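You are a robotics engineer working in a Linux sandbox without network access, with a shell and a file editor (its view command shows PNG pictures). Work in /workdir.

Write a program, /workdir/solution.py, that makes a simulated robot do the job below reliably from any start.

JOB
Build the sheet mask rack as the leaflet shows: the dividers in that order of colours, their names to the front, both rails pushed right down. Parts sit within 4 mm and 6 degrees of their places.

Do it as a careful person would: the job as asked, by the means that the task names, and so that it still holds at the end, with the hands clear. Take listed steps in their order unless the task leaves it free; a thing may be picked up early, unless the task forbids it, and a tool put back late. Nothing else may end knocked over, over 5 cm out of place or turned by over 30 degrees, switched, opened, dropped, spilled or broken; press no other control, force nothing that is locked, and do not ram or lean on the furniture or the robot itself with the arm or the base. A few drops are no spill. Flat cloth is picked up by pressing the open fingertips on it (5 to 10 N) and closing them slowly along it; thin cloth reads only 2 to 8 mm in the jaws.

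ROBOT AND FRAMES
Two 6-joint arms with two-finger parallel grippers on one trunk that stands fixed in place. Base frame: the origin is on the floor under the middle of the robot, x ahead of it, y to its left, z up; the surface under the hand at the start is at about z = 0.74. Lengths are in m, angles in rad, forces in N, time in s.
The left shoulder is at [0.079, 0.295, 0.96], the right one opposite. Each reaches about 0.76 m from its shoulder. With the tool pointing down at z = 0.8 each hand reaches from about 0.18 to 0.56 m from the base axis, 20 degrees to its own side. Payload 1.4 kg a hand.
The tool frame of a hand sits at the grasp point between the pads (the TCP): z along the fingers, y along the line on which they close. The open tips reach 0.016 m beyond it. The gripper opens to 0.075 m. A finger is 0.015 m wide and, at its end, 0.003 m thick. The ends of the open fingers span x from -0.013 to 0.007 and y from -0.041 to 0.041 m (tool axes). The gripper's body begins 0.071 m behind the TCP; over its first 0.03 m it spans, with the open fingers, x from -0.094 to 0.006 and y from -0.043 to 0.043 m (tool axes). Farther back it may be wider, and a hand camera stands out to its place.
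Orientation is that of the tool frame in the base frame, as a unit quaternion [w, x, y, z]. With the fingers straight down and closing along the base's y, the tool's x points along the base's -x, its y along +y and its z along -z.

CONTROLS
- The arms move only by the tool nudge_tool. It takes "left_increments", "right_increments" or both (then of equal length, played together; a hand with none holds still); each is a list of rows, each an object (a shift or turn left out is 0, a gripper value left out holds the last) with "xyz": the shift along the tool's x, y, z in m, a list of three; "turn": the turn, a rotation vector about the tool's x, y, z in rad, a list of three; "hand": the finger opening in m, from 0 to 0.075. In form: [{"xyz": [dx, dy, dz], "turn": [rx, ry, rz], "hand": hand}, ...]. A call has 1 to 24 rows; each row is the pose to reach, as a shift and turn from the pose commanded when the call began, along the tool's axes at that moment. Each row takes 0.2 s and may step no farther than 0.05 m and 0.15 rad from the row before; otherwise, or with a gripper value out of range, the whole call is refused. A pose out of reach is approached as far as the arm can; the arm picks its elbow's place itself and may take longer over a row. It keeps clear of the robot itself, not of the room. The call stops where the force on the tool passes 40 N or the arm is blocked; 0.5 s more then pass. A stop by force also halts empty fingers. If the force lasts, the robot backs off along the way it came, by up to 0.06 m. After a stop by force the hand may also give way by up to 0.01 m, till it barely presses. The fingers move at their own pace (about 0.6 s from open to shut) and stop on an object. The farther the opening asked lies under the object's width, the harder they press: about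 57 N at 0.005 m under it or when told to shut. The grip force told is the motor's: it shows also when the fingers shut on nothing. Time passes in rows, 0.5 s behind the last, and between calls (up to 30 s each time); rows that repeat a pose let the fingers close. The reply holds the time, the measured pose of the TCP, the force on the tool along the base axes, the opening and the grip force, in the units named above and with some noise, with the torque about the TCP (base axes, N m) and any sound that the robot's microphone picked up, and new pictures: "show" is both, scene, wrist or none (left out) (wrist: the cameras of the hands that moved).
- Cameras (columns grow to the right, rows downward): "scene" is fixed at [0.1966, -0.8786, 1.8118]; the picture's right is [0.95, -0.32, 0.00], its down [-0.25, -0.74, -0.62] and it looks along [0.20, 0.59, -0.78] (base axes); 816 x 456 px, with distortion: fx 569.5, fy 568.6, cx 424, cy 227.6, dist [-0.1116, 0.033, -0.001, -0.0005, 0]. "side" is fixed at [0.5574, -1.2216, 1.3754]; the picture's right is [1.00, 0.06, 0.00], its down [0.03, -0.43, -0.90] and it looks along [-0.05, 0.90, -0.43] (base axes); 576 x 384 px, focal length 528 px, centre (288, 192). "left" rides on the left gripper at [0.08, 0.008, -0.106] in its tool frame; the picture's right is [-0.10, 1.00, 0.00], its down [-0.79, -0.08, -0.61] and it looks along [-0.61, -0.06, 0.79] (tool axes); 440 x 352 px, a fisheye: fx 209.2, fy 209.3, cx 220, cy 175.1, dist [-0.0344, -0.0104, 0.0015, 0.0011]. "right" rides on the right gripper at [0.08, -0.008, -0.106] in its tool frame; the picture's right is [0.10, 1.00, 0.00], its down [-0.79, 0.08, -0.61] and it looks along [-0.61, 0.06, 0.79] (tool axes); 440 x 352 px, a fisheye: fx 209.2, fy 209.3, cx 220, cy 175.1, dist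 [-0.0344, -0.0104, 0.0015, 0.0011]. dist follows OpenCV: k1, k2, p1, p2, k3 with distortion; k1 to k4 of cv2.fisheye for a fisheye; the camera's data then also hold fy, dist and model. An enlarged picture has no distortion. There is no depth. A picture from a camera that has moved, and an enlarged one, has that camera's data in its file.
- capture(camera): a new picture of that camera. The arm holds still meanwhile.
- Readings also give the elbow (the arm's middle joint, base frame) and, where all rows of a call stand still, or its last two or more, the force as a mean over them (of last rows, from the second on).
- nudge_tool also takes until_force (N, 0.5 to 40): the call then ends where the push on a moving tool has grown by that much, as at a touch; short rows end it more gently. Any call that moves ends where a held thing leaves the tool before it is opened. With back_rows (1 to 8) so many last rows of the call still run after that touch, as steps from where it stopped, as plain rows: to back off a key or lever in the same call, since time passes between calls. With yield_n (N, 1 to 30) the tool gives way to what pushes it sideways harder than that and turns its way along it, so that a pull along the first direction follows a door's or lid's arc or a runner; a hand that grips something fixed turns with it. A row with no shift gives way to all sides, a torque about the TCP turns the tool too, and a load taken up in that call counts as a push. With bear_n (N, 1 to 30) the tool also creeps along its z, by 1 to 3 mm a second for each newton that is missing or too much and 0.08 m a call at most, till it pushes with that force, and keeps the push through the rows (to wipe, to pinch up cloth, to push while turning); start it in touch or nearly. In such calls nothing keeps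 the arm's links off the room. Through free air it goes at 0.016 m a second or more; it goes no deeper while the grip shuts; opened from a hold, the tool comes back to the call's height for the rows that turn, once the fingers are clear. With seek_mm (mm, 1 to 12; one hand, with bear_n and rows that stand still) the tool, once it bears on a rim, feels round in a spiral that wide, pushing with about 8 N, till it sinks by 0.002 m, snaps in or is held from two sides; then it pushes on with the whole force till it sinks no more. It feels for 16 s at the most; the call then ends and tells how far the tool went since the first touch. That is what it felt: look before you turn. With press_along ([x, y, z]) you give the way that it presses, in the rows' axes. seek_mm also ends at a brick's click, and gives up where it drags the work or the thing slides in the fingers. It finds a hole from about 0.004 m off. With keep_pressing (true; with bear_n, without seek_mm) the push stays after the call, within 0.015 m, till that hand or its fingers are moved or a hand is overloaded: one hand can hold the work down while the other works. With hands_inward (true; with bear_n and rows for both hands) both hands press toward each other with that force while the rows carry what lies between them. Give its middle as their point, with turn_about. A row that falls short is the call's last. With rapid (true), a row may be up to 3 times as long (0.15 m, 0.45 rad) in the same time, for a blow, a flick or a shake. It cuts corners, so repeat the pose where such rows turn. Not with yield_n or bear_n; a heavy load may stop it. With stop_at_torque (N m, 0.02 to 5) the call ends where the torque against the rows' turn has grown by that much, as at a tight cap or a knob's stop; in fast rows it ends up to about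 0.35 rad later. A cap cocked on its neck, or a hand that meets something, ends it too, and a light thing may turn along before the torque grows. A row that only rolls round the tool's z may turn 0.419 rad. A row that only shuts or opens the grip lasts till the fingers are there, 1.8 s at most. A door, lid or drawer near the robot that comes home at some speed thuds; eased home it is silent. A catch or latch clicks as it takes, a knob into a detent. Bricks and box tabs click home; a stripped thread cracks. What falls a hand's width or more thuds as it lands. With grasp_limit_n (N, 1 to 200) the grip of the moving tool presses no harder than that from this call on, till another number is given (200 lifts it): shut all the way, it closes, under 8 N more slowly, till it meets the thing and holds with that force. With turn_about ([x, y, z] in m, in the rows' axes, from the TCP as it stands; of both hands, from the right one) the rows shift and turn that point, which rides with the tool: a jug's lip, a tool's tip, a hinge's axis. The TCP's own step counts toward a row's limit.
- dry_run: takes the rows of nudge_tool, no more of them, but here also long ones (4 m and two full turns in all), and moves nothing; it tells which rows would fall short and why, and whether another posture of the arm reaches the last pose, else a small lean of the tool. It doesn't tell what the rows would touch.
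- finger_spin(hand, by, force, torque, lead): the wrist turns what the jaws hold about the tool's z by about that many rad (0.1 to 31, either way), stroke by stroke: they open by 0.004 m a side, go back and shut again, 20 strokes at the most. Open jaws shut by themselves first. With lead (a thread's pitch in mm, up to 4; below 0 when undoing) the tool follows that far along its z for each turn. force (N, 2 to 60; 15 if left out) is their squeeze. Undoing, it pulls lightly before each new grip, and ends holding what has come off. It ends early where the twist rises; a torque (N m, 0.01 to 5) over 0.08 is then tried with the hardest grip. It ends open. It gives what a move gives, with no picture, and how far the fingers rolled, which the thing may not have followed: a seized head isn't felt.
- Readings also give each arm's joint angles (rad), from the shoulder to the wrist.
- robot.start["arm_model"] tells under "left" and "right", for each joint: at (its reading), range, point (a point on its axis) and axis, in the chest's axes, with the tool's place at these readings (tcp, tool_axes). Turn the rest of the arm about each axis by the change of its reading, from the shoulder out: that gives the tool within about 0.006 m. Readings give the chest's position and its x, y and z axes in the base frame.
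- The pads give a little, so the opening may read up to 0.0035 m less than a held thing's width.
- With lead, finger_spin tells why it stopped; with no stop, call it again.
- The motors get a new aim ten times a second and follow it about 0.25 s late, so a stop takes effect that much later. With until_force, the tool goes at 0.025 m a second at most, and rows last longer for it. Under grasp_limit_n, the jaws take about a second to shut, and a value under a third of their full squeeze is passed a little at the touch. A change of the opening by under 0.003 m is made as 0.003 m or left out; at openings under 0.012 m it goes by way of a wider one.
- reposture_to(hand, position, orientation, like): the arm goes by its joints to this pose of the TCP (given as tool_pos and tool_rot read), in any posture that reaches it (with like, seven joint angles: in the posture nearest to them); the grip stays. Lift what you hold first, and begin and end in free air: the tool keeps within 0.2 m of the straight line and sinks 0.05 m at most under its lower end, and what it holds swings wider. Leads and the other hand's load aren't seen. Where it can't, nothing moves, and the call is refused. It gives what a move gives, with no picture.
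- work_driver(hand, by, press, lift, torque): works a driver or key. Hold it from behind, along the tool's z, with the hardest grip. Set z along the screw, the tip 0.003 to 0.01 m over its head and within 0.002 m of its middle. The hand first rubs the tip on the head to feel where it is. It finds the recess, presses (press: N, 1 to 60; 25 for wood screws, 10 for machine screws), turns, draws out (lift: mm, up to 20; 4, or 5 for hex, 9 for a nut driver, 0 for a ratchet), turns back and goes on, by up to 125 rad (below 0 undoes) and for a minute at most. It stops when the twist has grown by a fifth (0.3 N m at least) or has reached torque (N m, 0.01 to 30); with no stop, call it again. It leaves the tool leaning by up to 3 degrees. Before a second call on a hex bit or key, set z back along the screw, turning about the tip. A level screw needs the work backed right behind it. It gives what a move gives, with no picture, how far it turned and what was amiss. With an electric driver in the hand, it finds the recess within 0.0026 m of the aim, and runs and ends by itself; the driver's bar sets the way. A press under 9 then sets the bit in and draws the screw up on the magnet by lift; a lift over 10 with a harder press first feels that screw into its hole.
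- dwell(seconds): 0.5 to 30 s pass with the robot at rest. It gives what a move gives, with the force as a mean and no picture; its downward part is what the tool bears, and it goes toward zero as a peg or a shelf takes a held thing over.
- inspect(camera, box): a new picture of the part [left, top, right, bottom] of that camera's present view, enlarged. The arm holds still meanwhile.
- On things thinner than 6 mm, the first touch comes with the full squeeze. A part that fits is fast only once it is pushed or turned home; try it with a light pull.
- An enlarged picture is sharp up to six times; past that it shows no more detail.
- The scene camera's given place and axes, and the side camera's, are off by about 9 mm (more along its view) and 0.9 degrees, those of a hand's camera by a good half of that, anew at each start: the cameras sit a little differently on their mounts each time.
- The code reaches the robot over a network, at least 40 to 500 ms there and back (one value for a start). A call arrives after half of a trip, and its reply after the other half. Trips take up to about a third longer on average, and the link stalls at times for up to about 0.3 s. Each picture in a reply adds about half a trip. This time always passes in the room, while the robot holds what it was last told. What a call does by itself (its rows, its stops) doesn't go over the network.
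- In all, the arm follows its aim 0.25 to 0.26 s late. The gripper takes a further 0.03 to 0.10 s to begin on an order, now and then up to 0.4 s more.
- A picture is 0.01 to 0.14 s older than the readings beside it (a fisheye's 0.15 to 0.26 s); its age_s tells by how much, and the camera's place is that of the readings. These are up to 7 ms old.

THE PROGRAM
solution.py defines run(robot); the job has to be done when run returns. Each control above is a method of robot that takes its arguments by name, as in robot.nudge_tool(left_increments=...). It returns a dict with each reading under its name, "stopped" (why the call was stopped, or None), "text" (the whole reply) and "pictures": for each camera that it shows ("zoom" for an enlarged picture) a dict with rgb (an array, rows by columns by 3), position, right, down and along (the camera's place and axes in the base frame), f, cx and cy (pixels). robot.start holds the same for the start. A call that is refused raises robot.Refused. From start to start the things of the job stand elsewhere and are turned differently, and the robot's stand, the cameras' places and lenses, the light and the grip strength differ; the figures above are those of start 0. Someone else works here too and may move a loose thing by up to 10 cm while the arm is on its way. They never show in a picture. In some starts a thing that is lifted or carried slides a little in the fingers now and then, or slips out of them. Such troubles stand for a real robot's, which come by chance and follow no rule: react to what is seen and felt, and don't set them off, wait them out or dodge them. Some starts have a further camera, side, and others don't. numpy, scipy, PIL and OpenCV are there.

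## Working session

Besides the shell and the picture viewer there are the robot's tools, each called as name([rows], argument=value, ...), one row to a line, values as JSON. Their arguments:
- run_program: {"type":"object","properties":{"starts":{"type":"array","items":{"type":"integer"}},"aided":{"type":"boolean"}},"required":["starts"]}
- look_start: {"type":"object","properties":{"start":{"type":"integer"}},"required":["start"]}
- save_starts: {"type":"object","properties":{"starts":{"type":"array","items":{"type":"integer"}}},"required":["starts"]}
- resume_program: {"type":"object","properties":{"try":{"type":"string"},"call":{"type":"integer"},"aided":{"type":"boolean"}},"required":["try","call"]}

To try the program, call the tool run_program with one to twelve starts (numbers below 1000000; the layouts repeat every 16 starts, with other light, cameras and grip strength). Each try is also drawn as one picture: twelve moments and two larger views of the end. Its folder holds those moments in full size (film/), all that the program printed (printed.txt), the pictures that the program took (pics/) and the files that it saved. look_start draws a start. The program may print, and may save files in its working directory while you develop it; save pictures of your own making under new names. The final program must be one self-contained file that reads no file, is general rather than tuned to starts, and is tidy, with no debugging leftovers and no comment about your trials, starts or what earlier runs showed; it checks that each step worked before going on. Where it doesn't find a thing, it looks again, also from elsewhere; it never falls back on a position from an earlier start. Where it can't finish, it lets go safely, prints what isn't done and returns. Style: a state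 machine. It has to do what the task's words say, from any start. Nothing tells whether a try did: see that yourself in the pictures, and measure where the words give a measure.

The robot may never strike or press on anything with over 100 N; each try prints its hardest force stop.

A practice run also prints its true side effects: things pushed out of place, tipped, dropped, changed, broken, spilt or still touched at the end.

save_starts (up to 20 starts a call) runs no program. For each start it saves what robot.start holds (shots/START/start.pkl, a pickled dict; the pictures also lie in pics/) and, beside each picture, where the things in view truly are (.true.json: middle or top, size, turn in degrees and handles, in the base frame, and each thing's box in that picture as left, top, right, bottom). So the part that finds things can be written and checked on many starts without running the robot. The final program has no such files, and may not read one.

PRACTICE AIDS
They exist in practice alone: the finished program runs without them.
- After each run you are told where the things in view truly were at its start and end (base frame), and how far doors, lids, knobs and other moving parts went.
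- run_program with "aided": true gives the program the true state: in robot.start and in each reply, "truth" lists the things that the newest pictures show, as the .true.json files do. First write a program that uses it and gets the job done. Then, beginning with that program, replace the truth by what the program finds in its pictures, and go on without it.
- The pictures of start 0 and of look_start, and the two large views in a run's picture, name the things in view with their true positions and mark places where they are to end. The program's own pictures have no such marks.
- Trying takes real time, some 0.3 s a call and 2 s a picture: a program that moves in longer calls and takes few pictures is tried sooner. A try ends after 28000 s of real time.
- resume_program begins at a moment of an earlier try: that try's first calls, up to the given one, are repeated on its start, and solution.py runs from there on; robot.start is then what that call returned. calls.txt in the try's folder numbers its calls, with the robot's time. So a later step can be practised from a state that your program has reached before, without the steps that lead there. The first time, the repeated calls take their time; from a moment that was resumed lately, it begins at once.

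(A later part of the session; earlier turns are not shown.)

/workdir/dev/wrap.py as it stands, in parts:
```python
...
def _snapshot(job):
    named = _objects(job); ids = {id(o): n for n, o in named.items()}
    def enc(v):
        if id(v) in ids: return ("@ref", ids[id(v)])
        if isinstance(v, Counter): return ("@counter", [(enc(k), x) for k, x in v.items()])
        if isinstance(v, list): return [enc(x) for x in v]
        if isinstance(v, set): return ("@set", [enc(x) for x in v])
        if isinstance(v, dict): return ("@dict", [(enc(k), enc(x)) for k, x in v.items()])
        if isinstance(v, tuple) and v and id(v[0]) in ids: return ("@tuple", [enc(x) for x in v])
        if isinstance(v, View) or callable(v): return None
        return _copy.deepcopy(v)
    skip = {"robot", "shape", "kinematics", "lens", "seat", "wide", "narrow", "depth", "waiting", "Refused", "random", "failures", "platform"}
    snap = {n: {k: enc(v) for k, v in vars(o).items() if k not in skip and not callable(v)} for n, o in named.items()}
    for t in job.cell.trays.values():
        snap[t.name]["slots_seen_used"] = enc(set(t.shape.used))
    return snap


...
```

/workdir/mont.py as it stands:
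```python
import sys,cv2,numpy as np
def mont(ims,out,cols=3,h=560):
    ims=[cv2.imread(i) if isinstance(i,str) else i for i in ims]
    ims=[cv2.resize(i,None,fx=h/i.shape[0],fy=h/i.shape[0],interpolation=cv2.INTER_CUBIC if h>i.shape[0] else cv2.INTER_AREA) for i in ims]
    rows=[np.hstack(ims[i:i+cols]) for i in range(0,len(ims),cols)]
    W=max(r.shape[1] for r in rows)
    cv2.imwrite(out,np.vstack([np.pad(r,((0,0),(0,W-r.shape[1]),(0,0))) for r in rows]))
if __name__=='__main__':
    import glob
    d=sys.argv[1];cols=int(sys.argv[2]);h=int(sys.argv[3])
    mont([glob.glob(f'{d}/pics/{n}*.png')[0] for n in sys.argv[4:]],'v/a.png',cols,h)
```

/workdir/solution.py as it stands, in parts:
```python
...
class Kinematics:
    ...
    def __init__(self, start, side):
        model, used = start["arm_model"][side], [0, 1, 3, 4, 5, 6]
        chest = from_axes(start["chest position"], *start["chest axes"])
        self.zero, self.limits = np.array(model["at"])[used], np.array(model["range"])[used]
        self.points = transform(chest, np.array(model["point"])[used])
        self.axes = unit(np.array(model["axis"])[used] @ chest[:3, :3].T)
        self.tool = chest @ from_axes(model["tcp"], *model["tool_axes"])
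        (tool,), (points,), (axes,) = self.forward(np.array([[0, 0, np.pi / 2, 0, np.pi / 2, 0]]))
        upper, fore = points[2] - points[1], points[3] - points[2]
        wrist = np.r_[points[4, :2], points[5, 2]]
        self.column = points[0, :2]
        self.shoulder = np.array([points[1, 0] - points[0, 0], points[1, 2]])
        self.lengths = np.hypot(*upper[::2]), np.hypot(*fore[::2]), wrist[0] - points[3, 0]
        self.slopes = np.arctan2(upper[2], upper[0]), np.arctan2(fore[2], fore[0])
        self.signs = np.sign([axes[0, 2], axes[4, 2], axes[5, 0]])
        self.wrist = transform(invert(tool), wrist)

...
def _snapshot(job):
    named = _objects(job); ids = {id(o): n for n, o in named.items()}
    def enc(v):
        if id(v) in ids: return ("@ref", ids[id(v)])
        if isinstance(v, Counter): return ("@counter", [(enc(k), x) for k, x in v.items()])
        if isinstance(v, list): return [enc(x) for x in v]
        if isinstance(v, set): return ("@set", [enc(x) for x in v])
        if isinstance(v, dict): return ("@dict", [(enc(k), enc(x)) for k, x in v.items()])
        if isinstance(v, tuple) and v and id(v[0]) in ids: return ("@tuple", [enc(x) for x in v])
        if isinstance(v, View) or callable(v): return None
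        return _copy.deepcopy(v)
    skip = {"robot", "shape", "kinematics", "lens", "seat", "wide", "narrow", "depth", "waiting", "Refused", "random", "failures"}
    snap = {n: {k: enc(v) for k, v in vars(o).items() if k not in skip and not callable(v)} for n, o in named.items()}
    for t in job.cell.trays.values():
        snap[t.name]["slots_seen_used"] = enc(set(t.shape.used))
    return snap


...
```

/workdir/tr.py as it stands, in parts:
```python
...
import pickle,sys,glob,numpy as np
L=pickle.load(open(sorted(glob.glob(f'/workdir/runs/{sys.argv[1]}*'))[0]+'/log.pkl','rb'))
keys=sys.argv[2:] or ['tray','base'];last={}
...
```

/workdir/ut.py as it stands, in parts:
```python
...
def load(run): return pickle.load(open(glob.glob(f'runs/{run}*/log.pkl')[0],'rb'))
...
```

```bash
cd /workdir && cat src/b_shapes.py | sed -n 1,291p
```

```text
# ------------------------------------------------------------------------------------ shapes

OUTLINE, DARK, SEAM = range(3)
EDGE_STEP = 4 * MM
BACK_OFF = frame(EZ * -45 * MM)


def box_distance(points, low, high):
    beyond = np.maximum(np.multiply(low, MM) - points, points - np.multiply(high, MM))
    return np.linalg.norm(np.maximum(beyond, 0), axis=-1) + np.minimum(beyond.max(-1), 0)


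def rod_distance(points, a, b, radius):
    along = b - a
    share = np.clip(((points - a) * along).sum(-1) / (along * along).sum(-1), 0, 1)
    return np.linalg.norm(points - a - share[..., None] * along, axis=-1) - radius


def lattice(*axes):
    return np.array(list(itertools.product(*axes)), float)


class Shape:
    """A rigid form: edges to look for, a signed distance and points on its surface.

    Measures are given in millimetres and kept in metres.
    """

    def __init__(self, low, high):
        self.low, self.high = np.multiply(low, MM), np.multiply(high, MM)
        self.edges = np.zeros((0, 14))
        self.surface = self.face = np.zeros((0, 3))

    def add_edge(self, a, b, face, other_face, kind=OUTLINE, weight=1.0):
        a, b = np.multiply(a, MM), np.multiply(b, MM)
        length = np.linalg.norm(b - a)
        count = max(1, round(length / EDGE_STEP))
        points = a + (np.arange(count)[:, None] + 0.5) / count * (b - a)
        rest = np.r_[(b - a) / count, face, other_face, kind, weight]
        self.edges = np.vstack([self.edges, np.c_[points, np.tile(rest, (count, 1))]])

    def add_loop(self, corners, face, kind=OUTLINE, weight=1.0, inward=False):
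        """The edges round a face; the corners run anticlockwise about the face's normal."""
        corners = np.asarray(corners, float)
        for a, b in zip(corners, np.roll(corners, -1, 0)):
            side = unit(np.cross(b - a, face))
            self.add_edge(a, b, face, -side if inward else side, kind, weight)

    def backed_off(self, grips):
        """The poses from which the hand goes straight to these grips on the shape."""
        return grips @ BACK_OFF


class Board(Shape):
    """A flat part: an outline in y and z, with a thickness along x."""

    CELL, BORDER = 0.5, 30

    def __init__(self, outline, thickness):
        self.outline = outline = np.array(outline, float)
        half = thickness / 2
        super().__init__([-half, *outline.min(0)], [half, *outline.max(0)])
        self.add_loop(np.insert(outline, 0, half, 1), EX)
        self.add_loop(np.insert(outline, 0, -half, 1)[::-1], -EX)
        sides = unit(np.cross(np.insert(np.roll(outline, -1, 0) - outline, 0, 0, 1), EX))
        for corner, before, after in zip(outline, np.roll(sides, 1, 0), sides):
            if np.cross(before, after)[0] > 0.5:
                self.add_edge([-half, *corner], [half, *corner], before, after)
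        self.origin = outline.min(0) - self.BORDER
        mask = np.zeros(((np.ptp(outline, axis=0) + 2 * self.BORDER) / self.CELL).astype(int)[::-1], np.uint8)
        cv2.fillPoly(mask, [np.round((outline - self.origin) / self.CELL).astype(np.int32)], 1)
        outside, inside = (cv2.distanceTransform(m, cv2.DIST_L2, 5) for m in (1 - mask, mask))
        self.field = (outside - inside + 0.5) * self.CELL * MM
        grid = lattice([0], np.arange(-96, 97, 12) * MM, np.arange(6, 135, 12) * MM)
        rim = self.edges[self.edges[:, 6] > 0.9, :3][::2] * [0, 1, 1]
        self.face = grid[self.face_distance(grid) < -2 * MM]
        self.surface = np.vstack([rim, self.face])

    def face_distance(self, points):
        cell = (points[..., 1:] / MM - self.origin) / self.CELL
        index = np.clip(np.round(cell), 0, np.array(self.field.shape[::-1]) - 1).astype(int)
        return self.field[index[..., 1], index[..., 0]] + np.abs(cell - index).max(-1).round() * self.CELL * MM

    def distance(self, points):
        return np.maximum(np.abs(points[..., 0]) - self.high[0], self.face_distance(points))

    def backed_off(self, grips):
        """Back along the fingers or straight up, whichever takes them off the faces sooner."""
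        ways = np.stack([-grips[:, :3, 2], np.tile(EZ, (len(grips), 1))], 1)
        shifts = np.hstack([ways * step * MM for step in range(45, 131, 5)])
        outline = transform(grips, FingerShape.RIM)
        free = self.face_distance(outline[:, None] + shifts[:, :, None]).min(2) > 6 * MM
        poses = grips.copy()
        poses[:, :3, 3] += shifts[np.arange(len(grips)), free.argmax(1)]
        return poses


def plate_shape(shoulder, tab=None):
    side = [(79, 0), (79, 70), (73, 70), (73, 62), (60, 62), (60, 68), (58, 72),
            (58, shoulder - 4), (54, shoulder)]
    top = [] if tab is None else [(tab + 19, shoulder), (tab + 17, shoulder + 18),
                                  (tab - 17, shoulder + 18), (tab - 19, shoulder)]
    return Board(side + top + [(-y, z) for y, z in side[::-1]], 4)


GROOVES = np.arange(84, -85, -28)


def rail_shape():
    notch = [(-5.3, 0), (-2.35, 4.5), (-2.35, 11), (2.35, 11), (2.35, 4.5), (5.3, 0)]
    teeth = [(y + dy, z) for y in GROOVES[::-1] for dy, z in notch]
    return Board([(-97, 4.5), (-94, 0)] + teeth + [(94, 0), (97, 4.5), (97, 23), (-97, 23)], 12)


class BaseShape(Shape):
    # Where plates stand, the height of its outline, and where a fingertip pulls and pushes it.
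    SLOTS, FLOOR, TOP = GROOVES * MM, 7 * MM, 23 * MM
    HOOKS = np.array([(-84, 0, 16), (-110, 0, 12)]) * MM

    def __init__(self):
        super().__init__([-104, -90, 0], [104, 90, 23])
        corners = np.array([(104, 90), (-104, 90), (-104, -90), (104, -90)])
        self.add_loop(np.insert(corners, 2, 23, 1), EZ, weight=1.5)
        self.add_loop(np.insert(corners, 2, 0, 1)[::-1], -EZ, weight=0.5)
        for x, side in itertools.product(GROOVES, (-1, 1)):
            wall = x + side * 2.35
            self.add_edge([wall, -78, 21.5], [wall, 78, 21.5], EZ, -side * EX, DARK, 0.7)
            self.add_edge([x - 2, side * 80, 21.5], [x + 2, side * 80, 21.5], EZ, -side * EY, DARK, 2)
        self.surface = lattice(np.linspace(-104, 104, 12), np.linspace(-90, 90, 10), [23]) * MM
        self.face = lattice(GROOVES[1:] + 14, range(-70, 71, 20), [23]) * MM

    def distance(self, points):
        return box_distance(points, [-104, -90, -50], [104, 90, 21.4])


class TrayShape(Shape):
    """A tray with its slotted block, which is taken to span the slots that were seen in use."""

    SLOTS, FLOOR, TOP = np.array([105, 60, 15, -30]) * MM, 4 * MM, 12 * MM
    HOOKS = np.array([(-131, 0, 7.5), (131, 0, 7.5)]) * MM

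    def __init__(self, used=frozenset()):
        super().__init__([-140, -115, 0], [140, 115, 20])
        self.used = used
        self.add_loop(self.ring(0, 12), EZ)
        self.add_loop(self.ring(2.5, 12), EZ, SEAM, 0.5, inward=True)
        self.add_loop(self.ring(0, 0)[::-1], -EZ, weight=0.5)
        self.surface = self.edges[self.edges[:, 12] == SEAM, :3][::3]
        self.face = lattice(range(-125, 126, 25), [-100, -85, -60, 60, 85, 100], [4]) * MM
        if not used:  # Plates that are not known yet may hide the middle of the rear rim.
            self.edges = self.edges[(self.edges[:, 0] < 100 * MM) | (np.abs(self.edges[:, 1]) > 100 * MM)]
        front, back = min(used or self.SLOTS) / MM - 13, max(used or self.SLOTS) / MM + 13
        self.block = [front, -51, 0], [back, 51, 16.8]
        for height in (4, 19) if used else ():
            self.add_loop([(back, 51, height), (front, 51, height), (front, -51, height), (back, -51, height)], EZ, SEAM)
        for x, side in itertools.product(used, (-1, 1)):
            wall = x / MM + side * 2.5
            self.add_edge([wall, -49, 17], [wall, 49, 17], EZ, -side * EX, DARK)

    @staticmethod
    def ring(inset, height, radius=12):
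        angles = np.radians(np.repeat([0, 90, 180, 270], 3) + np.tile([0, 45, 90], 4))
        centres = np.repeat([(1, 1), (-1, 1), (-1, -1), (1, -1)], 3, 0) * [140 - radius, 115 - radius]
        return np.insert(centres + (radius - inset) * np.c_[np.cos(angles), np.sin(angles)], 2, height, 1)

    def distance(self, points):
        dish = np.maximum(box_distance(points, [-139, -114, -50], [139, 114, 12]),
                          -box_distance(points, [-137, -112, 4], [137, 112, 90]))
        return np.minimum(dish, box_distance(points, *self.block))


class FingerShape(Shape):
    """One finger, its pad at y = 0 and its back on the given side."""

    PROFILE = np.array([(-96, -55), (-75, -51), (-57, -43), (-45, -32), (-5, 16)])
    BACK = np.array([(-53, 25.5), (-15, 8), (16, 3.3)])
    RIM = np.vstack([np.linspace([-5, 0, 16], [-57, 0, -43], 6), np.linspace([7, 0, 16], [7, 0, -40], 4)]) * MM

    def __init__(self, side):
        super().__init__([-96, min(0, 26 * side), -64], [7, max(0, 26 * side), 16])
        self.side = side
        outline = [([6, 0.8, 14.7], [6, 2.2, 14.7], -EZ, 6), ([6, 2.35, 13], [7, 6.4, -13], -EY, 1.5),
                   ([7, 6.4, -13], [8.5, 20.8, -50], -EY, 0.7), ([-9, -0.4, 13], [-48, 1.9, -30], EY, 0.5)]
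        mirror = np.array([1, side, 1])
        for a, b, dark_side, weight in outline:
            self.add_edge(a * mirror, b * mirror, unit(EX - EZ), dark_side * mirror, DARK, weight)
        profile = np.vstack([self.PROFILE, [(-25, -8), (7, 16), (7, -15), (7, -53)]])
        thickness = np.interp(profile[:, 1], *self.BACK.T)
        self.surface = np.vstack([np.insert(profile, 1, y, 1) for y in (0, side * thickness)]) * MM

    def distance(self, points):
        x, y, z = np.moveaxis(points / MM, -1, 0)
        profile = np.maximum.reduce([x - 7, -96 - x, z - 16, -64 - z,
                                     0.7 * (z - np.interp(x, *self.PROFILE.T))])
        across = np.maximum(-self.side * y, 0.92 * (self.side * y - np.interp(z, *self.BACK.T)))
        return np.maximum(profile, across) * MM


class PalmShape(Shape):
    """The gripper's body with its motors and the camera on its stalk."""

    RODS = np.array([[-44, 0, -100, -44, 0, -175], [-82, 0, -90, -82, 0, -106],
                     [-20, 0, -126, 80, 0, -126], [89, -3, -121, 89, 3, -121]]).reshape(4, 2, 3) * MM
    RADII = np.array([33, 14, 6, 17]) * MM

    def __init__(self):
        super().__init__([-96, -42, -208], [106, 42, -64])
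        self.surface = np.vstack([lattice([-96, -44, 7], [-42, 0, 42], [-88, -64]),
                                  lattice([-72, -16], [-20, 20], [-120, -155, -190]),
                                  lattice([77, 103], [-15, 15], [-135, -108]),
                                  [(20, 0, -126), (50, 0, -126)]]) * MM

    def distance(self, points):
        rods = [rod_distance(points, a, b, radius) for (a, b), radius in zip(self.RODS, self.RADII)]
        return np.minimum.reduce(rods + [box_distance(points, [-96, -42, -88], [7, 42, -64])])


class BlockShape(Shape):
    """A plain piece of the robot."""

    def distance(self, points):
        return box_distance(points, self.low / MM, self.high / MM)


ROBOT = (FingerShape, PalmShape, BlockShape)
PLATFORM = BlockShape([-60, -420, 800], [176, 420, 856])
SHOULDERS, MAST = BlockShape([-300, -420, 0], [130, 420, 925]), BlockShape([-300, -120, 0], [-10, 120, 1600])


class Body:
    """A thing of the model, placed relative to the body that carries it."""

    def __init__(self, name, shape=None, colour=None, parent=None, local=np.eye(4)):
        self.name, self.shape, self.colour = name, shape, colour
        self.parent, self.local = parent, local

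    @property
    def pose(self):
        return self.local if self.parent is None else self.parent.pose @ self.local

    @property
    def rest_pose(self):
        """The pose that counts for keeping clear of it."""
        return self.pose

    @contextmanager
    def imagined_at(self, local):
        before, self.local = self.local, local
        try:
            yield
        finally:
            self.local = before

    def attach(self, parent):
        self.local = self.pose if parent is None else invert(parent.pose) @ self.pose
        self.parent = parent

    def rides_on(self, body):
        return self is body or (self.parent is not None and self.parent.rides_on(body))

    def blocks(self, eye, points, margin):
        """Which of the points this body hides from the eye."""
        into = invert(self.pose)
        eye = transform(into, eye)
        rays = transform(into, points) - eye
        rays[rays == 0] = 1e-9
        near, far = (self.shape.low - margin - eye) / rays, (self.shape.high + margin - eye) / rays
        enter = np.maximum(np.minimum(near, far).max(1), 0.04 / np.linalg.norm(rays, axis=1))
        leave = np.minimum(np.maximum(near, far).min(1), 1 - 2 * MM / np.linalg.norm(rays, axis=1))
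        hit = enter < leave
        steps = np.linspace(enter[hit], leave[hit], 8 if isinstance(self.shape, Board) else 24)
        hit[hit] = (self.shape.distance(eye + steps[..., None] * rays[hit]) < margin).any(0)
        return hit


def places_of(*bodies):
    return {body: body.local for body in bodies}


def restore(places):
    for body, local in places.items():
        body.local = local


def keep_best(trials):
    """Restores the places of the best of these (score, places) pairs and returns its score."""
    score, places = max(trials, key=itemgetter(0))
    restore(places)
    return score
```

```bash
cd /workdir && cat rp.py; cat regress.py; ls runs/025_start76/pics | head -8; cat src/c_vision.py
```

```text
"""offline replay of looks. python3 rp.py RUN call... -> v/a.png with overlays of the re-run looks that contain those calls"""
import glob,sys,time,pickle,os
_s=''.join(open(f).read() for f in sorted(glob.glob('/workdir/src/*.py')))+open('/workdir/dev/wrap.py').read()
open('/workdir/_dev.py','w').write(_s+"\n_STOP_AFTER=''\n_RESUME=None\n")
import _dev
from _dev import *
from mont import mont
def rundir(r): return sorted(glob.glob(f'/workdir/runs/{r}*'))[0]
class Replay:
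    class Refused(Exception): pass
    def __init__(s,run):
        s.dir=rundir(run);s.log=pickle.load(open(s.dir+'/log.pkl','rb'));s.start=s.log['start'];s.n=0
        for k in('left','right'): s.start['pictures'][k]['rgb']=np.zeros((352,440,3),np.uint8)
        s.job=Job(s);s.cell=s.job.cell
        keys=[(n,k) for n,(_,_,r) in sorted(s.log['calls'].items()) for k in sorted(r.get('pictures') or {})]
        files=sorted(glob.glob(s.dir+'/pics/*.png'),key=lambda f:(int(os.path.basename(f).split('_')[0]),f))
        s.files=dict(zip(keys,files[len(files)-len(keys):]))
    def reply(s,n):
        name,kw,r=s.log['calls'][n];r=dict(r)
        if r.get('pictures'):
            r['pictures']={k:dict(p,rgb=cv2.imread(s.files[n,k])[:,:,::-1].copy()) for k,p in r['pictures'].items()}
        return r
    def __getattr__(s,name):
        def call(**kw):
            s.n+=1;assert s.log['calls'][s.n][0]==name,(s.n,name,s.log['calls'][s.n][0]);return s.reply(s.n)
        return call
    def at(s,n,looks=None):
        """the last snapshot taken before call n"""
        c=[x for x in s.log['snaps'] if x[0]<n and (looks is None or x[1].startswith('cell.')==looks)][-1]
        _dev._restore(s.job,c[3]);s.n=c[0]
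        for a in s.cell.arms.values():
            _,(end,),_=a.rods(a.pose[None])[-1];al=unit(transform(invert(a.pose),end)-a.kinematics.wrist)
            a.motor.local=from_axes(a.kinematics.wrist,al,np.cross(EZ,al),EZ)
        return c
    def relook(s,n):
        c=s.at(n,True);O=_dev._objects(s.job)
        dec=lambda v:[dec(x) for x in v] if isinstance(v,list) else O[v[1]] if isinstance(v,tuple) and v[0]=='@ref' else v
        a,k=c[2];views=[];view=s.cell.view
        def spy(*b,**c): views.append(view(*b,**c));return views[-1]
        s.cell.view=spy
        try: res=getattr(s.cell,c[1][5:])(*[dec(x) for x in a],**k)
        finally: del s.cell.view
        return c[1],res,views
    def overlay(self,v,**k):
        B=self.cell.bodies();return _dev._draw(v,B,[b for b in B if not isinstance(b.shape,(PalmShape,BlockShape)) and not (isinstance(b.shape,FingerShape) and b.parent is not v.camera.parent)],**k)
if __name__=='__main__':
    R=Replay(sys.argv[1]);ims=[]
    for n in map(int,sys.argv[2:]):
        name,res,views=R.relook(n);print(n,name,bool(res))
        ims+=[R.overlay(v) for v in views]
    mont(ims,'/workdir/v/a.png',2 if len(ims)<5 else 3,760 if len(ims)<5 else 600)
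"""python3 regress.py RUN [from to]: replays every look with the present code; prints weak or wrong ones"""
import sys,rp,time
from rp import *
R=Replay(sys.argv[1]);lo,hi=(int(sys.argv[2]),int(sys.argv[3])) if len(sys.argv)>2 else (0,1e9)
errs=[];t0=time.time();cnt=0;sh=[]
for a in R.log['snaps']:
    if a[1] not in('cell.look','cell.look_at_load') or not lo<=a[0]<=hi: continue
    R.at(a[0]+1,True);c=R.cell;p=R.job.part;L={x.load:x.load.local for x in c.arms.values() if x.load}
    name,res,views=R.relook(a[0]+1);n=R.n;cnt+=1;msg=''
    bad=not res
    for b,l in L.items():
        d=difference(l,b.local)/spread(1,1);s=support(views,c.bodies(),[b])[1];msg+=' load %.0f/%.0f s%.2f'%(np.linalg.norm(d[:3]),np.linalg.norm(d[3:]),s)
        bad|=np.abs(d).max()>5 or s<.78
    if name=='cell.look':
        stand=rp._dev._objects(R.job)[a[2][0][1][1]]
        for v in views:
            s=support([v],c.bodies(),c.fixtures(stand));msg+=' [%s %.0f %.2f]'%(v.camera.name[0],*s);bad|=s[1]<.8;sh.append(s[1])
        T=[t for k in range(a[0]+1,n+1) for t in R.log['calls'][k][2].get('truth') or []]
        B=[t for t in T if t['name']=='grooved base'];P=[t for t in T if p and(t['name']==p.name or p.is_rail and 'rail' in t['name'])]
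        if B and P and stand is c.base and p.known and (p.parent is c.base or p in L and len(views)>1):
            tb=frame([*B[0]['centre'][:2],B[0]['centre'][2]-.0115],EZ*np.radians(B[0]['yaw']+90))
            m=transform(invert(c.base.pose)@p.pose,(p.shape.low+p.shape.high)/2)
            e=min((m-transform(invert(tb),t['centre']) for t in P),key=np.linalg.norm)/MM
            errs.append(e);msg+=' err %s'%e.round(1);bad|=np.abs(e).max()>3
    if bad: print(n,name[5:],'ok' if res else 'FAIL',p and p.name[:9],msg,flush=True)
errs=np.array(errs);print(cnt,'looks %.1fs each; mean share %.3f;'%((time.time()-t0)/cnt,np.mean(sh)),len(errs),'median',np.median(errs,0).round(1),'p90',np.percentile(np.abs(errs),90,axis=0).round(1))
000_left.json
000_left.png
000_right.json
000_right.png
000_scene.json
000_scene.png
000_side.json
000_side.png


# ------------------------------------------------------------------------------------ vision

# The stretch of log chroma (red over green, blue over both) that each colour covers from its
# palest to its fullest, and the darkest and brightest it gets.
COLOURS = {
    "white": ((-0.02, -0.02), (0.05, -0.15), 35, 255),
    "grey": ((0.02, -0.08), (0.06, -0.17), 45, 255),
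    "wood": ((0.17, -0.38), (0.30, -0.75), 25, 255),
    "olive": ((0.12, -0.28), (0.28, -0.85), 0, 95),
    "honey": ((0.18, -0.65), (0.30, -1.90), 15, 255),
    "pomegranate": ((0.24, -0.14), (0.90, -0.08), 15, 255),
    "aloe": ((-0.12, -0.22), (-1.10, -0.32), 10, 255),
    "cucumber": ((-0.14, -0.10), (-1.50, 0.58), 10, 255),
    "blueberry": ((0.00, 0.05), (-0.35, 0.85), 10, 255),
}
TRAY_TINT = np.exp([0.06, 0.02, -0.08])


def likeness(rgb, colour):
    """From 0 to 1: how much each pixel is of that colour."""
    if colour is None:
        return np.ones(rgb.shape[:-1])
    pale, full, darkest, brightest = COLOURS[colour]
    red, green, blue = np.moveaxis(np.log(rgb + 6), -1, 0)
    chroma = np.stack([red - green, blue - (red + green) / 2], -1)
    miss = rod_distance(chroma, np.array(pale), np.array(full), 0)
    tolerance = 0.07 + 0.12 * np.linalg.norm(chroma - COLOURS["white"][1], axis=-1)
    light = rgb.mean(-1)
    outside = np.maximum(np.maximum(darkest - light, light - brightest), 0)
    return np.exp(-(miss / tolerance) ** 2 - (outside / 20) ** 2)


class Camera(Body):
    """A camera on a hand; its gains take the colour cast out of its pictures."""

    gains = np.ones(3, np.float32)


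class View:
    """One picture, taken by a camera of the model."""

    def __init__(self, picture, camera):
        self.camera = camera
        self.rgb = cv2.GaussianBlur(picture["rgb"] * camera.gains, (0, 0), 0.7)
        self.size = np.array(self.rgb.shape[1::-1])
        self.focal = np.array([picture["f"], picture.get("fy", picture["f"])])
        self.centre = np.array([picture["cx"], picture["cy"]])
        self.bend = picture.get("dist")

    def project(self, points):
        """The pixels of points in the room; what the lens cannot see lands far outside."""
        local = transform(invert(self.camera.pose), points)
        off_axis = np.maximum(np.linalg.norm(local[..., :2], axis=-1), 1e-9)
        angle = np.arctan2(off_axis, local[..., 2])
        if self.bend is None:
            radius = np.tan(np.minimum(angle, 1.5))
        else:
            radius = angle * np.polyval([*self.bend[::-1], 1], angle ** 2) + 10 * (angle > 1.03)
        return local[..., :2] * (radius / off_axis)[..., None] * self.focal + self.centre

    def contains(self, pixels, border=2):
        return ((pixels > border) & (pixels < self.size - 1 - border)).all(-1)

    def sample(self, pixels, image=None):
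        return cv2.remap(self.rgb if image is None else image, pixels.astype(np.float32), None,
                         cv2.INTER_LINEAR, borderMode=cv2.BORDER_REPLICATE)

    def hidden(self, points, bodies, owner=None):
        eye = self.camera.pose[:3, 3]
        hidden = np.zeros(len(points), bool)
        for body in bodies:
            margin = -0.4 * MM if body is owner else 1.5 * MM if isinstance(body.shape, ROBOT) else 0.0
            hidden[~hidden] = body.blocks(eye, points[~hidden], margin)
        return hidden

    def colours(self, body, points, bodies):
        """The colours of those of a body's points that are in sight."""
        points = transform(body.pose, points)
        pixels = self.project(points)
        return self.sample(pixels[None])[0][self.contains(pixels) & ~self.hidden(points, bodies, body)]


class Traces:
    """Points on the model's edges in one view, and the picture's edges that lie across them."""

    KEPT = 6

    def __init__(self, view, body, bodies):
        self.view, self.body = view, body
        pose, edges = body.pose, body.shape.edges
        points = transform(pose, edges[:, :3])
        step, face, other = (edges[:, i:i + 3] @ pose[:3, :3].T for i in (3, 6, 9))
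        sight = unit(view.camera.pose[:3, 3] - points)
        facing, other_facing = (face * sight).sum(1), (other * sight).sum(1)
        pixels = view.project(points)
        kind = edges[:, 12]
        keep = np.where(kind == OUTLINE, np.maximum(facing, other_facing) > 0, facing > 0.3)
        keep &= view.contains(pixels, 4)
        keep[keep] = ~view.hidden(points[keep], bodies, body)
        self.kind = np.where((kind == OUTLINE) & (np.minimum(facing, other_facing) > 0), SEAM, kind)[keep]
        self.points, self.pixels = points[keep], pixels[keep]
        slopes = np.stack([view.project(self.points + axis * 1e-5) - self.pixels for axis in np.eye(3)], -1) / 1e-5
        along = np.einsum("nij,nj->ni", slopes, step[keep])
        outward = np.where(kind[:, None] == DARK, other, face + other)[keep]
        self.across = unit(along[:, ::-1] * [1, -1])
        self.across *= np.sign(np.einsum("ni,nij,nj->n", self.across, slopes, outward) + 1e-9)[:, None]
        self.slope = np.einsum("ni,nij->nj", self.across, slopes)
        self.weight = edges[keep, 13] * np.minimum(np.linalg.norm(along, axis=1) / 6, 1)
        self.weight *= np.where(self.kind == SEAM, 0.4, 1)

    def leverage(self, body):
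        """Pixels across the edges for each of the body's six motions."""
        sign = int(self.body.rides_on(body)) - int(self.view.camera.rides_on(body))
        pose = body.pose
        moment = np.cross(self.points - pose[:3, 3], self.slope)
        return sign * np.hstack([self.slope @ pose[:3, :3], moment @ pose[:3, :3]])

    def search(self, reach):
        """The offsets and strengths of the best picture edges within reach of each point."""
        taps = np.arange(-reach - 4, reach + 5)
        line = self.pixels[:, None] + taps[:, None] * self.across[:, None]
        along = self.across[:, None, ::-1] * [1, -1]
        rgb = sum(self.view.sample(line + k * along) for k in (-1.5, 0, 1.5)) / 3
        change = rgb[:, 5:-3] - rgb[:, 3:-5]
        steep = np.where(self.kind[:, None] == DARK, np.maximum(-change.mean(2), 0),
                         np.sqrt((change ** 2).mean(2)))
        contrast = np.maximum(steep - 1.5, 0) / (rgb[:, 4:-4].mean(2) + 15)
        like = likeness(rgb, self.body.colour)
        inner, outer = like[:, 2:-6], like[:, 7:-1]
        strength = contrast / (contrast + 0.07) * np.select(
            [self.kind[:, None] == OUTLINE, self.kind[:, None] == SEAM],
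            [(0.45 + 0.55 * inner) * (1 - 0.4 * outer), 0.45 + 0.55 * np.minimum(inner, outer)],
            contrast / (contrast + 0.1) * 1.3)
        before, here, after = steep[:, :-2], steep[:, 1:-1], steep[:, 2:]
        peak = (here > before) & (here >= after) & self.view.contains(line[:, 5:-5])
        offsets = taps[5:-5] + 0.5 * (after - before) / np.maximum(2 * here - before - after, 1e-6) * peak
        strength = strength[:, 1:-1] * peak
        best = np.argsort(-strength * (1 - 0.3 * np.abs(offsets) / reach), axis=1)[:, :self.KEPT]
        return np.take_along_axis(offsets, best, 1), np.take_along_axis(strength, best, 1)


def agreement(offsets, strengths, shift, width):
    return strengths * np.exp(-0.5 * ((offsets - shift[:, None]) / width) ** 2)


def scatter_search(lever, weight, offsets, strengths, reach):
    """The motion (in standard deviations) that lays most edges right, by the cross-entropy method."""
    random = np.random.default_rng(0)
    bins = np.arange(-reach, reach + 1)
    gains, directions = np.linalg.eigh((lever * weight[:, None]).T @ lever / weight.sum())
    directions = directions[:, gains > 0.05]
    if not directions.size:
        return np.zeros(lever.shape[1])
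    lever = (lever @ directions).astype(np.float32)
    mean, cover = np.zeros(directions.shape[1]), np.eye(directions.shape[1]) * 1.3
    for width in np.geomspace(max(reach / 7, 2), 1.5, 8):
        table = (strengths[..., None] * np.exp(-0.5 * ((offsets[..., None] - bins) / width) ** 2)).max(1)
        table[:, [0, -1]] = 0
        table = (table * weight[:, None]).astype(np.float32)
        trials = random.multivariate_normal(mean, cover, 500)
        trials[0] = mean
        index = np.clip(trials.astype(np.float32) @ lever.T + (reach + 0.5), 0, 2 * reach).astype(np.int32)
        score = table.ravel()[index + np.arange(len(table)) * len(bins)].sum(1) / weight.sum()
        elite = trials[np.argsort(0.001 * (trials ** 2).sum(1) - score)[:40]]
        mean, cover = elite[:15].mean(0), 0.25 * cover + np.atleast_2d(np.cov(elite.T))
    return directions @ mean


def fit(views, bodies, targets, free, rough=True):
    """Moves the free bodies till the targets' edges lie on those of the pictures.

    free maps each body to the standard deviations of its six motions.
    """
    origin = {body: body.local for body in free}
    sigma = np.concatenate(list(free.values()))
    for first in (rough, False, False):
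        traces = [Traces(view, target, bodies) for view in views for target in targets]
        traces = [trace for trace in traces if trace.weight.sum() > 0.1]
        if not traces:
            return
        lever = np.vstack([np.hstack([trace.leverage(body) for body in free]) for trace in traces]) * sigma
        weight = np.concatenate([trace.weight for trace in traces])
        reach = int(np.clip(2.5 * np.percentile(np.linalg.norm(lever, axis=1), 90), 8, 48)) if first else 8
        offsets, strengths = (np.vstack(part) for part in zip(*(trace.search(reach) for trace in traces)))
        strayed = np.concatenate([difference(origin[body], body.local) for body in free]) / np.maximum(sigma, 1e-9)
        strayed[sigma == 0] = 0
        motion = scatter_search(lever, weight, offsets, strengths, reach) if first else np.zeros(len(sigma))
        for width in (3, 2.5, 2, 1.5, 1.2, 1, 1) if first else (1.5, 1.2, 1, 0.9, 0.9):
            votes = agreement(offsets, strengths, lever @ motion, width)
            total = votes.sum(1)
            aim = (votes * offsets).sum(1) / (total + 1e-9)
            trust = weight * total / (total + 0.15) / width ** 2
            motion = np.linalg.solve((lever * trust[:, None]).T @ lever + np.eye(len(sigma)),
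                                     lever.T @ (trust * aim) - strayed)
        for body, step in zip(free, (motion * sigma).reshape(-1, 6)):
            body.local = moved(body.local, step)


def support(views, bodies, targets):
    """How much of the targets' edges is in sight, and the share of it that the pictures bear out."""
    seen = matched = 0.0
    for view, target in itertools.product(views, targets):
        trace = Traces(view, target, bodies)
        if len(trace.weight):
            best = agreement(*trace.search(5), np.zeros(len(trace.weight)), 1.0).max(1)
            seen += trace.weight.sum()
            matched += trace.weight @ np.minimum(best / 0.2, 1)
    return seen, matched / (seen + 2)


def sweep(view, body, bodies, plane, extent, turns, count=3):
    """The likeliest poses of a body that can slide and turn in the x-y plane of a pose.

    The picture is laid out on that plane and matched with the body's edges and colour there.
    """
    cell = 2 * MM
    into = invert(plane) @ body.pose
    edges = body.shape.edges
    points, steps = transform(into, edges[:, :3]), edges[:, 3:6] @ into[:3, :3].T
    flat = (np.abs(points[:, 2]) < 2.5 * MM) & (np.abs(steps[:, 2]) < 1 * MM)
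    points, steps = points[flat, :2], steps[flat, :2]
    inside = transform(into, body.shape.face)[:, :2]
    half = int(np.linalg.norm(points, axis=1).max() / cell) + 3
    axes = [np.arange(-int(e / cell) - half, int(e / cell) + half + 1) * cell for e in extent]
    grid = transform(plane, np.stack([*np.meshgrid(*axes), np.zeros((len(axes[1]), len(axes[0])))], -1).reshape(-1, 3))
    pixels = view.project(grid)
    seen = view.contains(pixels)
    seen[seen] = ~view.hidden(grid[seen], [other for other in bodies if isinstance(other.shape, ROBOT)])
    seen = cv2.erode(seen.reshape(len(axes[1]), -1).astype(np.float32), np.ones((3, 3)))
    rgb = view.sample(pixels.reshape(*seen.shape, 2))
    dx, dy = (cv2.Sobel(rgb, -1, *order) / 4 / (rgb.mean(2, keepdims=True) + 15) for order in ((1, 0), (0, 1)))
    grain = ((dx + 1j * dy) ** 2).mean(2)
    grain /= np.abs(grain) + 0.08 ** 2
    maps = np.dstack([grain.real, grain.imag, likeness(rgb, body.colour) - 0.3]) * seen[..., None]
    maps = cv2.GaussianBlur(maps.astype(np.float32), (0, 0), 1.0)
    found = []
    for turn in turns:
        spin = frame(turn=EZ * turn)[:2, :2]
        model = -((steps @ spin.T) @ [1, 1j]) ** 2
        model /= np.abs(model) * len(model)
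        template = np.zeros((2 * half + 1, 2 * half + 1, 3), np.float32)
        for channel, places, values in ((0, points, model.real), (1, points, model.imag), (2, inside, 0.5 / len(inside))):
            columns, rows = (np.round(places @ spin.T / cell).astype(int) + half).T
            np.add.at(template, (rows, columns, channel), values)
        _, score, _, (column, row) = cv2.minMaxLoc(cv2.matchTemplate(maps, template, cv2.TM_CCORR))
        found.append((score, axes[0][column + half], axes[1][row + half], turn))
    best = []
    for _, *place in sorted(found, reverse=True):
        if all((np.abs(np.subtract(place, other)) > [12 * MM, 12 * MM, 7 * DEG]).any() for other in best):
            best.append(place)
    return [plane @ frame([x, y, 0], EZ * turn) @ into for x, y, turn in best[:count]]
```

```bash
cd /workdir && cat > redo.py <<'EOF'
"""python3 redo.py RUN : rebuilds a truncated log.pkl by replaying the recorded replies through the run's own code"""
import sys,os,glob,pickle,io,shutil,cv2,numpy as np
d=sorted(glob.glob(f'/workdir/runs/{sys.argv[1]}*'))[0]
if not os.path.exists(d+'/log.bad'): shutil.copy(d+'/log.pkl',d+'/log.bad')
u=pickle._Unpickler(open(d+'/log.bad','rb'))
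try: u.load()
except Exception as e: print('cut:',type(e))
flat=[x for s in u.metastack+[u.stack] for x in s]
start=flat[flat.index('start')+1] if False else next(x for x in flat if isinstance(x,dict) and 'arm_model' in x)
calls=next(x for x in flat if isinstance(x,dict) and 1 in x)
print(len(calls),'calls')
keys=[(n,k) for n,(_,_,r) in sorted(calls.items()) for k in sorted(r.get('pictures') or {})]
files=sorted(glob.glob(d+'/pics/*.png'),key=lambda f:(int(os.path.basename(f).split('_')[0]),f))
files=dict(zip(keys,files[len(files)-len(keys):]))
for k in('left','right'): start['pictures'][k]['rgb']=np.zeros((352,440,3),np.uint8)
class Fake:
    class Refused(Exception): pass
    def __init__(s): s.start=start;s.n=0
    def __getattr__(s,name):
        def call(**kw):
            s.n+=1;nm,kw0,r=calls[s.n];assert nm==name,(s.n,nm,name);r=dict(r)
            if r.get('pictures'): r['pictures']={k:dict(p,rgb=cv2.imread(files[s.n,k])[:,:,::-1].copy()) for k,p in r['pictures'].items()}
            return r
        return call
src=open(d+'/solution.py').read().replace('"random", "failures"}','"random", "failures", "platform"}')
os.makedirs('/tmp/redo'+sys.argv[1],exist_ok=True);os.chdir('/tmp/redo'+sys.argv[1])
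g={'__name__':'sol'};exec(compile(src,'sol','exec'),g);g['run'](Fake())
shutil.copy('log.pkl',d+'/log.pkl')
EOF
(OMP_NUM_THREADS=1 python3 redo.py 025_start76 > /tmp/r76.txt 2>&1 &) ; OMP_NUM_THREADS=1 timeout 560 python3 redo.py 025_start71 2>&1 | tail -5; cat /tmp/r76.txt | tail -5; diff <(cut -d' ' -f1-3 --complement /tmp/redo025_start76/trace.txt | sed 's/cpu[0-9]*//') <(cut -d' ' -f1-3 --complement runs/025_start76/trace.txt| sed 's/cpu[0-9]*//') | wc -l
```

```text
cut: <class 'EOFError'>
Traceback (most recent call last):
  File "/workdir/redo.py", line 10, in <module>
    calls=next(x for x in flat if isinstance(x,dict) and 1 in x)
StopIteration
cut: <class 'EOFError'>
Traceback (most recent call last):
  File "/workdir/redo.py", line 10, in <module>
    calls=next(x for x in flat if isinstance(x,dict) and 1 in x)
StopIteration
126cut: /tmp/redo025_start76/trace.txt: No such file or directory
```

```bash
cd /workdir && cat summ.sh; ./summ.sh 025 | cut -c1-150
```

```text
#!/bin/bash
# summ.sh RUN : oddities of each start's trace
for d in runs/$1*; do echo "== $d $(tail -2 $d/trace.txt | tr '\n' ' ' | cut -c1-90)"; grep -v "^ *[0-9]* t[0-9]* cpu\| ok\|take_stock -\|STOP stopped in row [0-9]* ([a-z]* hand): the force on the tool changed\|rack is built" $d/trace.txt | cut -c1-150 | head -${2:-14}; grep -c "" /dev/null >/dev/null; grep -o "DRAW_NEARER.*\|PUT_BACK.*\|STRAIGHTEN\|HAND_OVER\|SEARCH.*" $d/trace.txt | sed 's/ *$//' | sort | uniq -c | tr -s ' ' | tr '\n' ';'; echo; done
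== runs/025_start45 468 t1121 cpu297 FINISH  right  The rack is built. 
      7 locate FAIL Rtray 74.8/9.8 [r 98 0.87]
      22 locate FAIL Ltray 87.2/4.8 [l 92 0.97]
   call 260   (['right hand out of reach, approached as far as the arm can'], 'row 8 (row 8: the arm would meet the other arm; short by 0.005 m and 0.
 1 HAND_OVER; 1 SEARCH right rail right; 1 STRAIGHTEN;
== runs/025_start50 471 t1091 cpu277 FINISH  right  The rack is built. 
pick: the right arm does not reach the back plate this way
 1 DRAW_NEARER back plate right {'right tray': 17}; 2 HAND_OVER; 1 STRAIGHTEN;
== runs/025_start61 455 t972 cpu307 FINISH  right  The rack is built. 
      4 locate FAIL base 76.8/1.7 [r 504 0.01]
      10 locate FAIL Rtray 82.3/9.2 [r 94 0.97]
      25 locate FAIL Ltray 88.8/5.0 [l 92 0.87]
pick: the left rail is not where it was
 1 HAND_OVER; 1 STRAIGHTEN;
== runs/025_start70 515 t1321 cpu311 FINISH  right  The rack is built. 
pick: the right arm does not reach the back plate this way
pick: the right arm does not reach the back plate this way
pick: the right arm does not reach the back plate this way
pick: the right arm does not reach the back plate this way
pick: the right arm does not reach the back plate this way
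 1 DRAW_NEARER back plate right {'right tray': 40, 'base': 17}; 1 DRAW_NEARER honey divider left {'left tray': 40}; 2 HAND_OVER; 1 STRAIGHTEN;
== runs/025_start71 pick: the fingers missed the right rail dev: gave up 
   call 467 STOP stopped in row 7 (right hand): the held thing left the tool; the commanded pose   
approach: the right rail has slipped out
      480 find_rail FAIL at [ 4.32 93.73  0.    0.    0.    4.97] [r 149 0.43]
      495 find_rail FAIL at [ 3.99 93.72 -0.    0.    0.    4.31] [r 145 0.47]
      501 find_rail FAIL at [-50.  10.  -4.   0.   0.   6.] [l 27 0.12]
      514 find_rail FAIL at [  9.76  93.25   0.     0.     0.   -12.52] [r 128 0.36]
      522 find_rail FAIL at [ 18. 116.  -4.   0.   0.  87.] [l 90 0.31]
      534 find_rail FAIL at [ 0.77 94.22  0.    0.    0.    0.87] [r 147 0.61]
      542 find_rail FAIL at [ 130.66 -128.91   -4.      0.      0.     89.8 ] [l 158 0.29]
      555 find_rail FAIL at [-0.87 92.66 -0.    0.    0.   -1.57] [r 159 0.59]
      562 find_rail FAIL at [130. 116.   0.   0.   0. -84.] [l 84 0.19]
pick: the fingers missed the right rail
   call 585 STOP stopped in row 5 (right hand): the held thing left the tool; the commanded pose   
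recover: the right arm was stopped: stopped in row 5 (right hand): the held thing left the tool; the commanded pose is now the measured one
 1 DRAW_NEARER back plate right {'base': 29}; 2 DRAW_NEARER honey divider left {'left tray': 17}; 2 HAND_OVER; 3 SEARCH right rail right;
== runs/025_start74 513 t1304 cpu300 FINISH  right  The rack is built. 
      19 locate FAIL Ltray 42.3/9.8 [l 123 0.89]
pick: the right arm does not reach the back plate this way
pick: the left rail is not where it was
 2 HAND_OVER; 1 STRAIGHTEN;
== runs/025_start76 draw_nearer: neither hand can get at the base dev: gave up 
      74 look FAIL load 0.0/0.0 [l 141 0.77] (56 0.92) [r 466 0.92] (60 0.89) off [-168.13   -0.67    1.29   -0.58   -0.02    0.51]
      76 look FAIL load 0.0/0.0 [l 141 0.78] (56 0.90) [r 466 0.92] (60 0.89) off [-168.13   -0.67    1.29   -0.58   -0.02    0.51]
insert: the base is not where it was
      118 look FAIL load 0.0/0.0 [l 134 0.81] (55 0.91) [r 472 0.82] (60 0.87) off [-168.79   -0.61    0.67   -0.54    0.27    0.42]
      120 look FAIL load 0.0/0.0 [l 134 0.81] (55 0.91) [r 472 0.82] (60 0.87) off [-168.79   -0.61    0.67   -0.54    0.27    0.42]
insert: the base is not where it was
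      152 look FAIL load 0.0/0.0 [l 138 0.76] (56 0.91) [r 470 0.85] (60 0.86) off [-168.27   -1.12    0.38   -0.44    0.23    0.34]
      154 look FAIL load 0.0/0.0 [l 138 0.77] (56 0.91) [r 470 0.86] (60 0.87) off [-168.27   -1.12    0.38   -0.44    0.23    0.34]
insert: the base is not where it was
draw_nearer: neither hand can get at the base
draw_nearer: neither hand can get at the base
dev: gave up
 2 DRAW_NEARER back plate right {'base': 17}; 1 DRAW_NEARER back plate right {'base': 29};
== runs/025_start78 488 t1031 cpu273 FINISH  right  The rack is built. 
 1 DRAW_NEARER back plate right {'right tray': 29}; 1 DRAW_NEARER honey divider left {'left tray': 29}; 3 HAND_OVER; 1 STRAIGHTEN;
```

```bash
cd /workdir && python3 - <<'EOF'
import pickle
u=pickle._Unpickler(open('runs/025_start76/log.bad','rb'))
try: u.load()
except Exception as e: print('cut:',type(e))
for s in u.metastack+[u.stack]:
    print(len(s),[ (type(x).__name__, len(x) if hasattr(x,'__len__') else x) for x in s[:8]])
EOF
ls -la runs/025*/log.*
```

```text
cut: <class 'EOFError'>
1 [('dict', 0)]
4 [('str', 5), ('dict', 24), ('str', 5), ('dict', 0)]
480 [('int', 1), ('tuple', 3), ('int', 2), ('tuple', 3), ('int', 3), ('tuple', 3), ('int', 4), ('tuple', 3)]
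8 [('str', 7), ('NoneType', None), ('str', 4), ('str', 45), ('str', 45), ('str', 0), ('str', 5), ('list', 0)]
4 [('dict', 6), ('dict', 6), ('dict', 6), ('dict', 0)]
12 [('str', 4), ('str', 16), ('str', 6), ('list', 3), ('str', 4), ('list', 3), ('str', 3), ('float', -88.0)]
0 []
-rw-r--r-- 1 agent agent 1705739 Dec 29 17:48 runs/025_start45/log.pkl
-rw-r--r-- 1 agent agent 1705017 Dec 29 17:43 runs/025_start50/log.pkl
-rw-r--r-- 1 agent agent 1640105 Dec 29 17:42 runs/025_start61/log.pkl
-rw-r--r-- 1 agent agent 1904187 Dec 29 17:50 runs/025_start70/log.pkl
-rw-r--r-- 1 agent agent 2688700 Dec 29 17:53 runs/025_start71/log.bad
-rw-r--r-- 1 agent agent 2688700 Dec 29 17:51 runs/025_start71/log.pkl
-rw-r--r-- 1 agent agent 1902931 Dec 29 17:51 runs/025_start74/log.pkl
-rw-r--r-- 1 agent agent  852140 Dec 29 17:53 runs/025_start76/log.bad
-rw-r--r-- 1 agent agent  852140 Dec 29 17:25 runs/025_start76/log.pkl
-rw-r--r-- 1 agent agent 1836113 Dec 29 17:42 runs/025_start78/log.pkl
```

```bash
cd /workdir && python3 - <<'EOF'
s=open('redo.py').read()
s=s.replace("calls=next(x for x in flat if isinstance(x,dict) and 1 in x)","""big=max(u.metastack+[u.stack],key=len)
calls=next((x for x in flat if isinstance(x,dict) and 1 in x),None) or {k:v for k,v in zip(big[::2],big[1::2]) if isinstance(v,tuple) and isinstance(v[0],str) and len(v)==3}""")
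s=s.replace("files=dict(zip(keys,files[len(files)-len(keys):]))","files=dict(zip(keys,[f for f in files if not os.path.basename(f).startswith('000_')]))")
open('redo.py','w').write(s)
s=open('rp.py').read()
s=s.replace("s.files=dict(zip(keys,files[len(files)-len(keys):]))","s.files=dict(zip(keys,files[len(files)-len(keys):] if not os.path.exists(s.dir+'/log.bad') else [f for f in files if not os.path.basename(f).startswith('000_')]))")
open('rp.py','w').write(s)
EOF
(OMP_NUM_THREADS=1 python3 redo.py 025_start76 > /tmp/r76.txt 2>&1 &) ; OMP_NUM_THREADS=1 timeout 570 python3 redo.py 025_start71 2>&1 | tail -5; cat /tmp/r76.txt | tail -5; diff <(sed 's/cpu[0-9]*//' /tmp/redo025_start76/trace.txt) <(sed 's/cpu[0-9]*//' runs/025_start76/trace.txt) | wc -l
```

```text
  File "/workdir/redo.py", line 22, in call
    s.n+=1;nm,kw0,r=calls[s.n];assert nm==name,(s.n,nm,name);r=dict(r)
                    ~~~~~^^^^^
KeyError: 769

  File "/workdir/redo.py", line 22, in call
    s.n+=1;nm,kw0,r=calls[s.n];assert nm==name,(s.n,nm,name);r=dict(r)
                    ~~~~~^^^^^
KeyError: 239

23
```

```bash
cd /workdir; ls -la runs/025_start7[16]/log.*; diff <(sed 's/cpu[0-9]*//' /tmp/redo025_start76/trace.txt) <(sed 's/cpu[0-9]*//' runs/025_start76/trace.txt) | head -8 | cut -c1-150; python3 rp.py 025_start76 73 151
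```

```text
-rw-r--r-- 1 agent agent  2688700 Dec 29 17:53 runs/025_start71/log.bad
-rw-r--r-- 1 agent agent 21024456 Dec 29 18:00 runs/025_start71/log.pkl
-rw-r--r-- 1 agent agent   852140 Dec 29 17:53 runs/025_start76/log.bad
-rw-r--r-- 1 agent agent  4045585 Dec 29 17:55 runs/025_start76/log.pkl
120,134c120,125
< Traceback (most recent call last):
<   File "sol", line 2268, in run
<   File "sol", line 1541, in run
<   File "sol", line 2200, in state
<   File "sol", line 1758, in survey
<   File "sol", line 2217, in look
<   File "sol", line 1071, in take_stock
73 cell.look False
151 cell.look False
```

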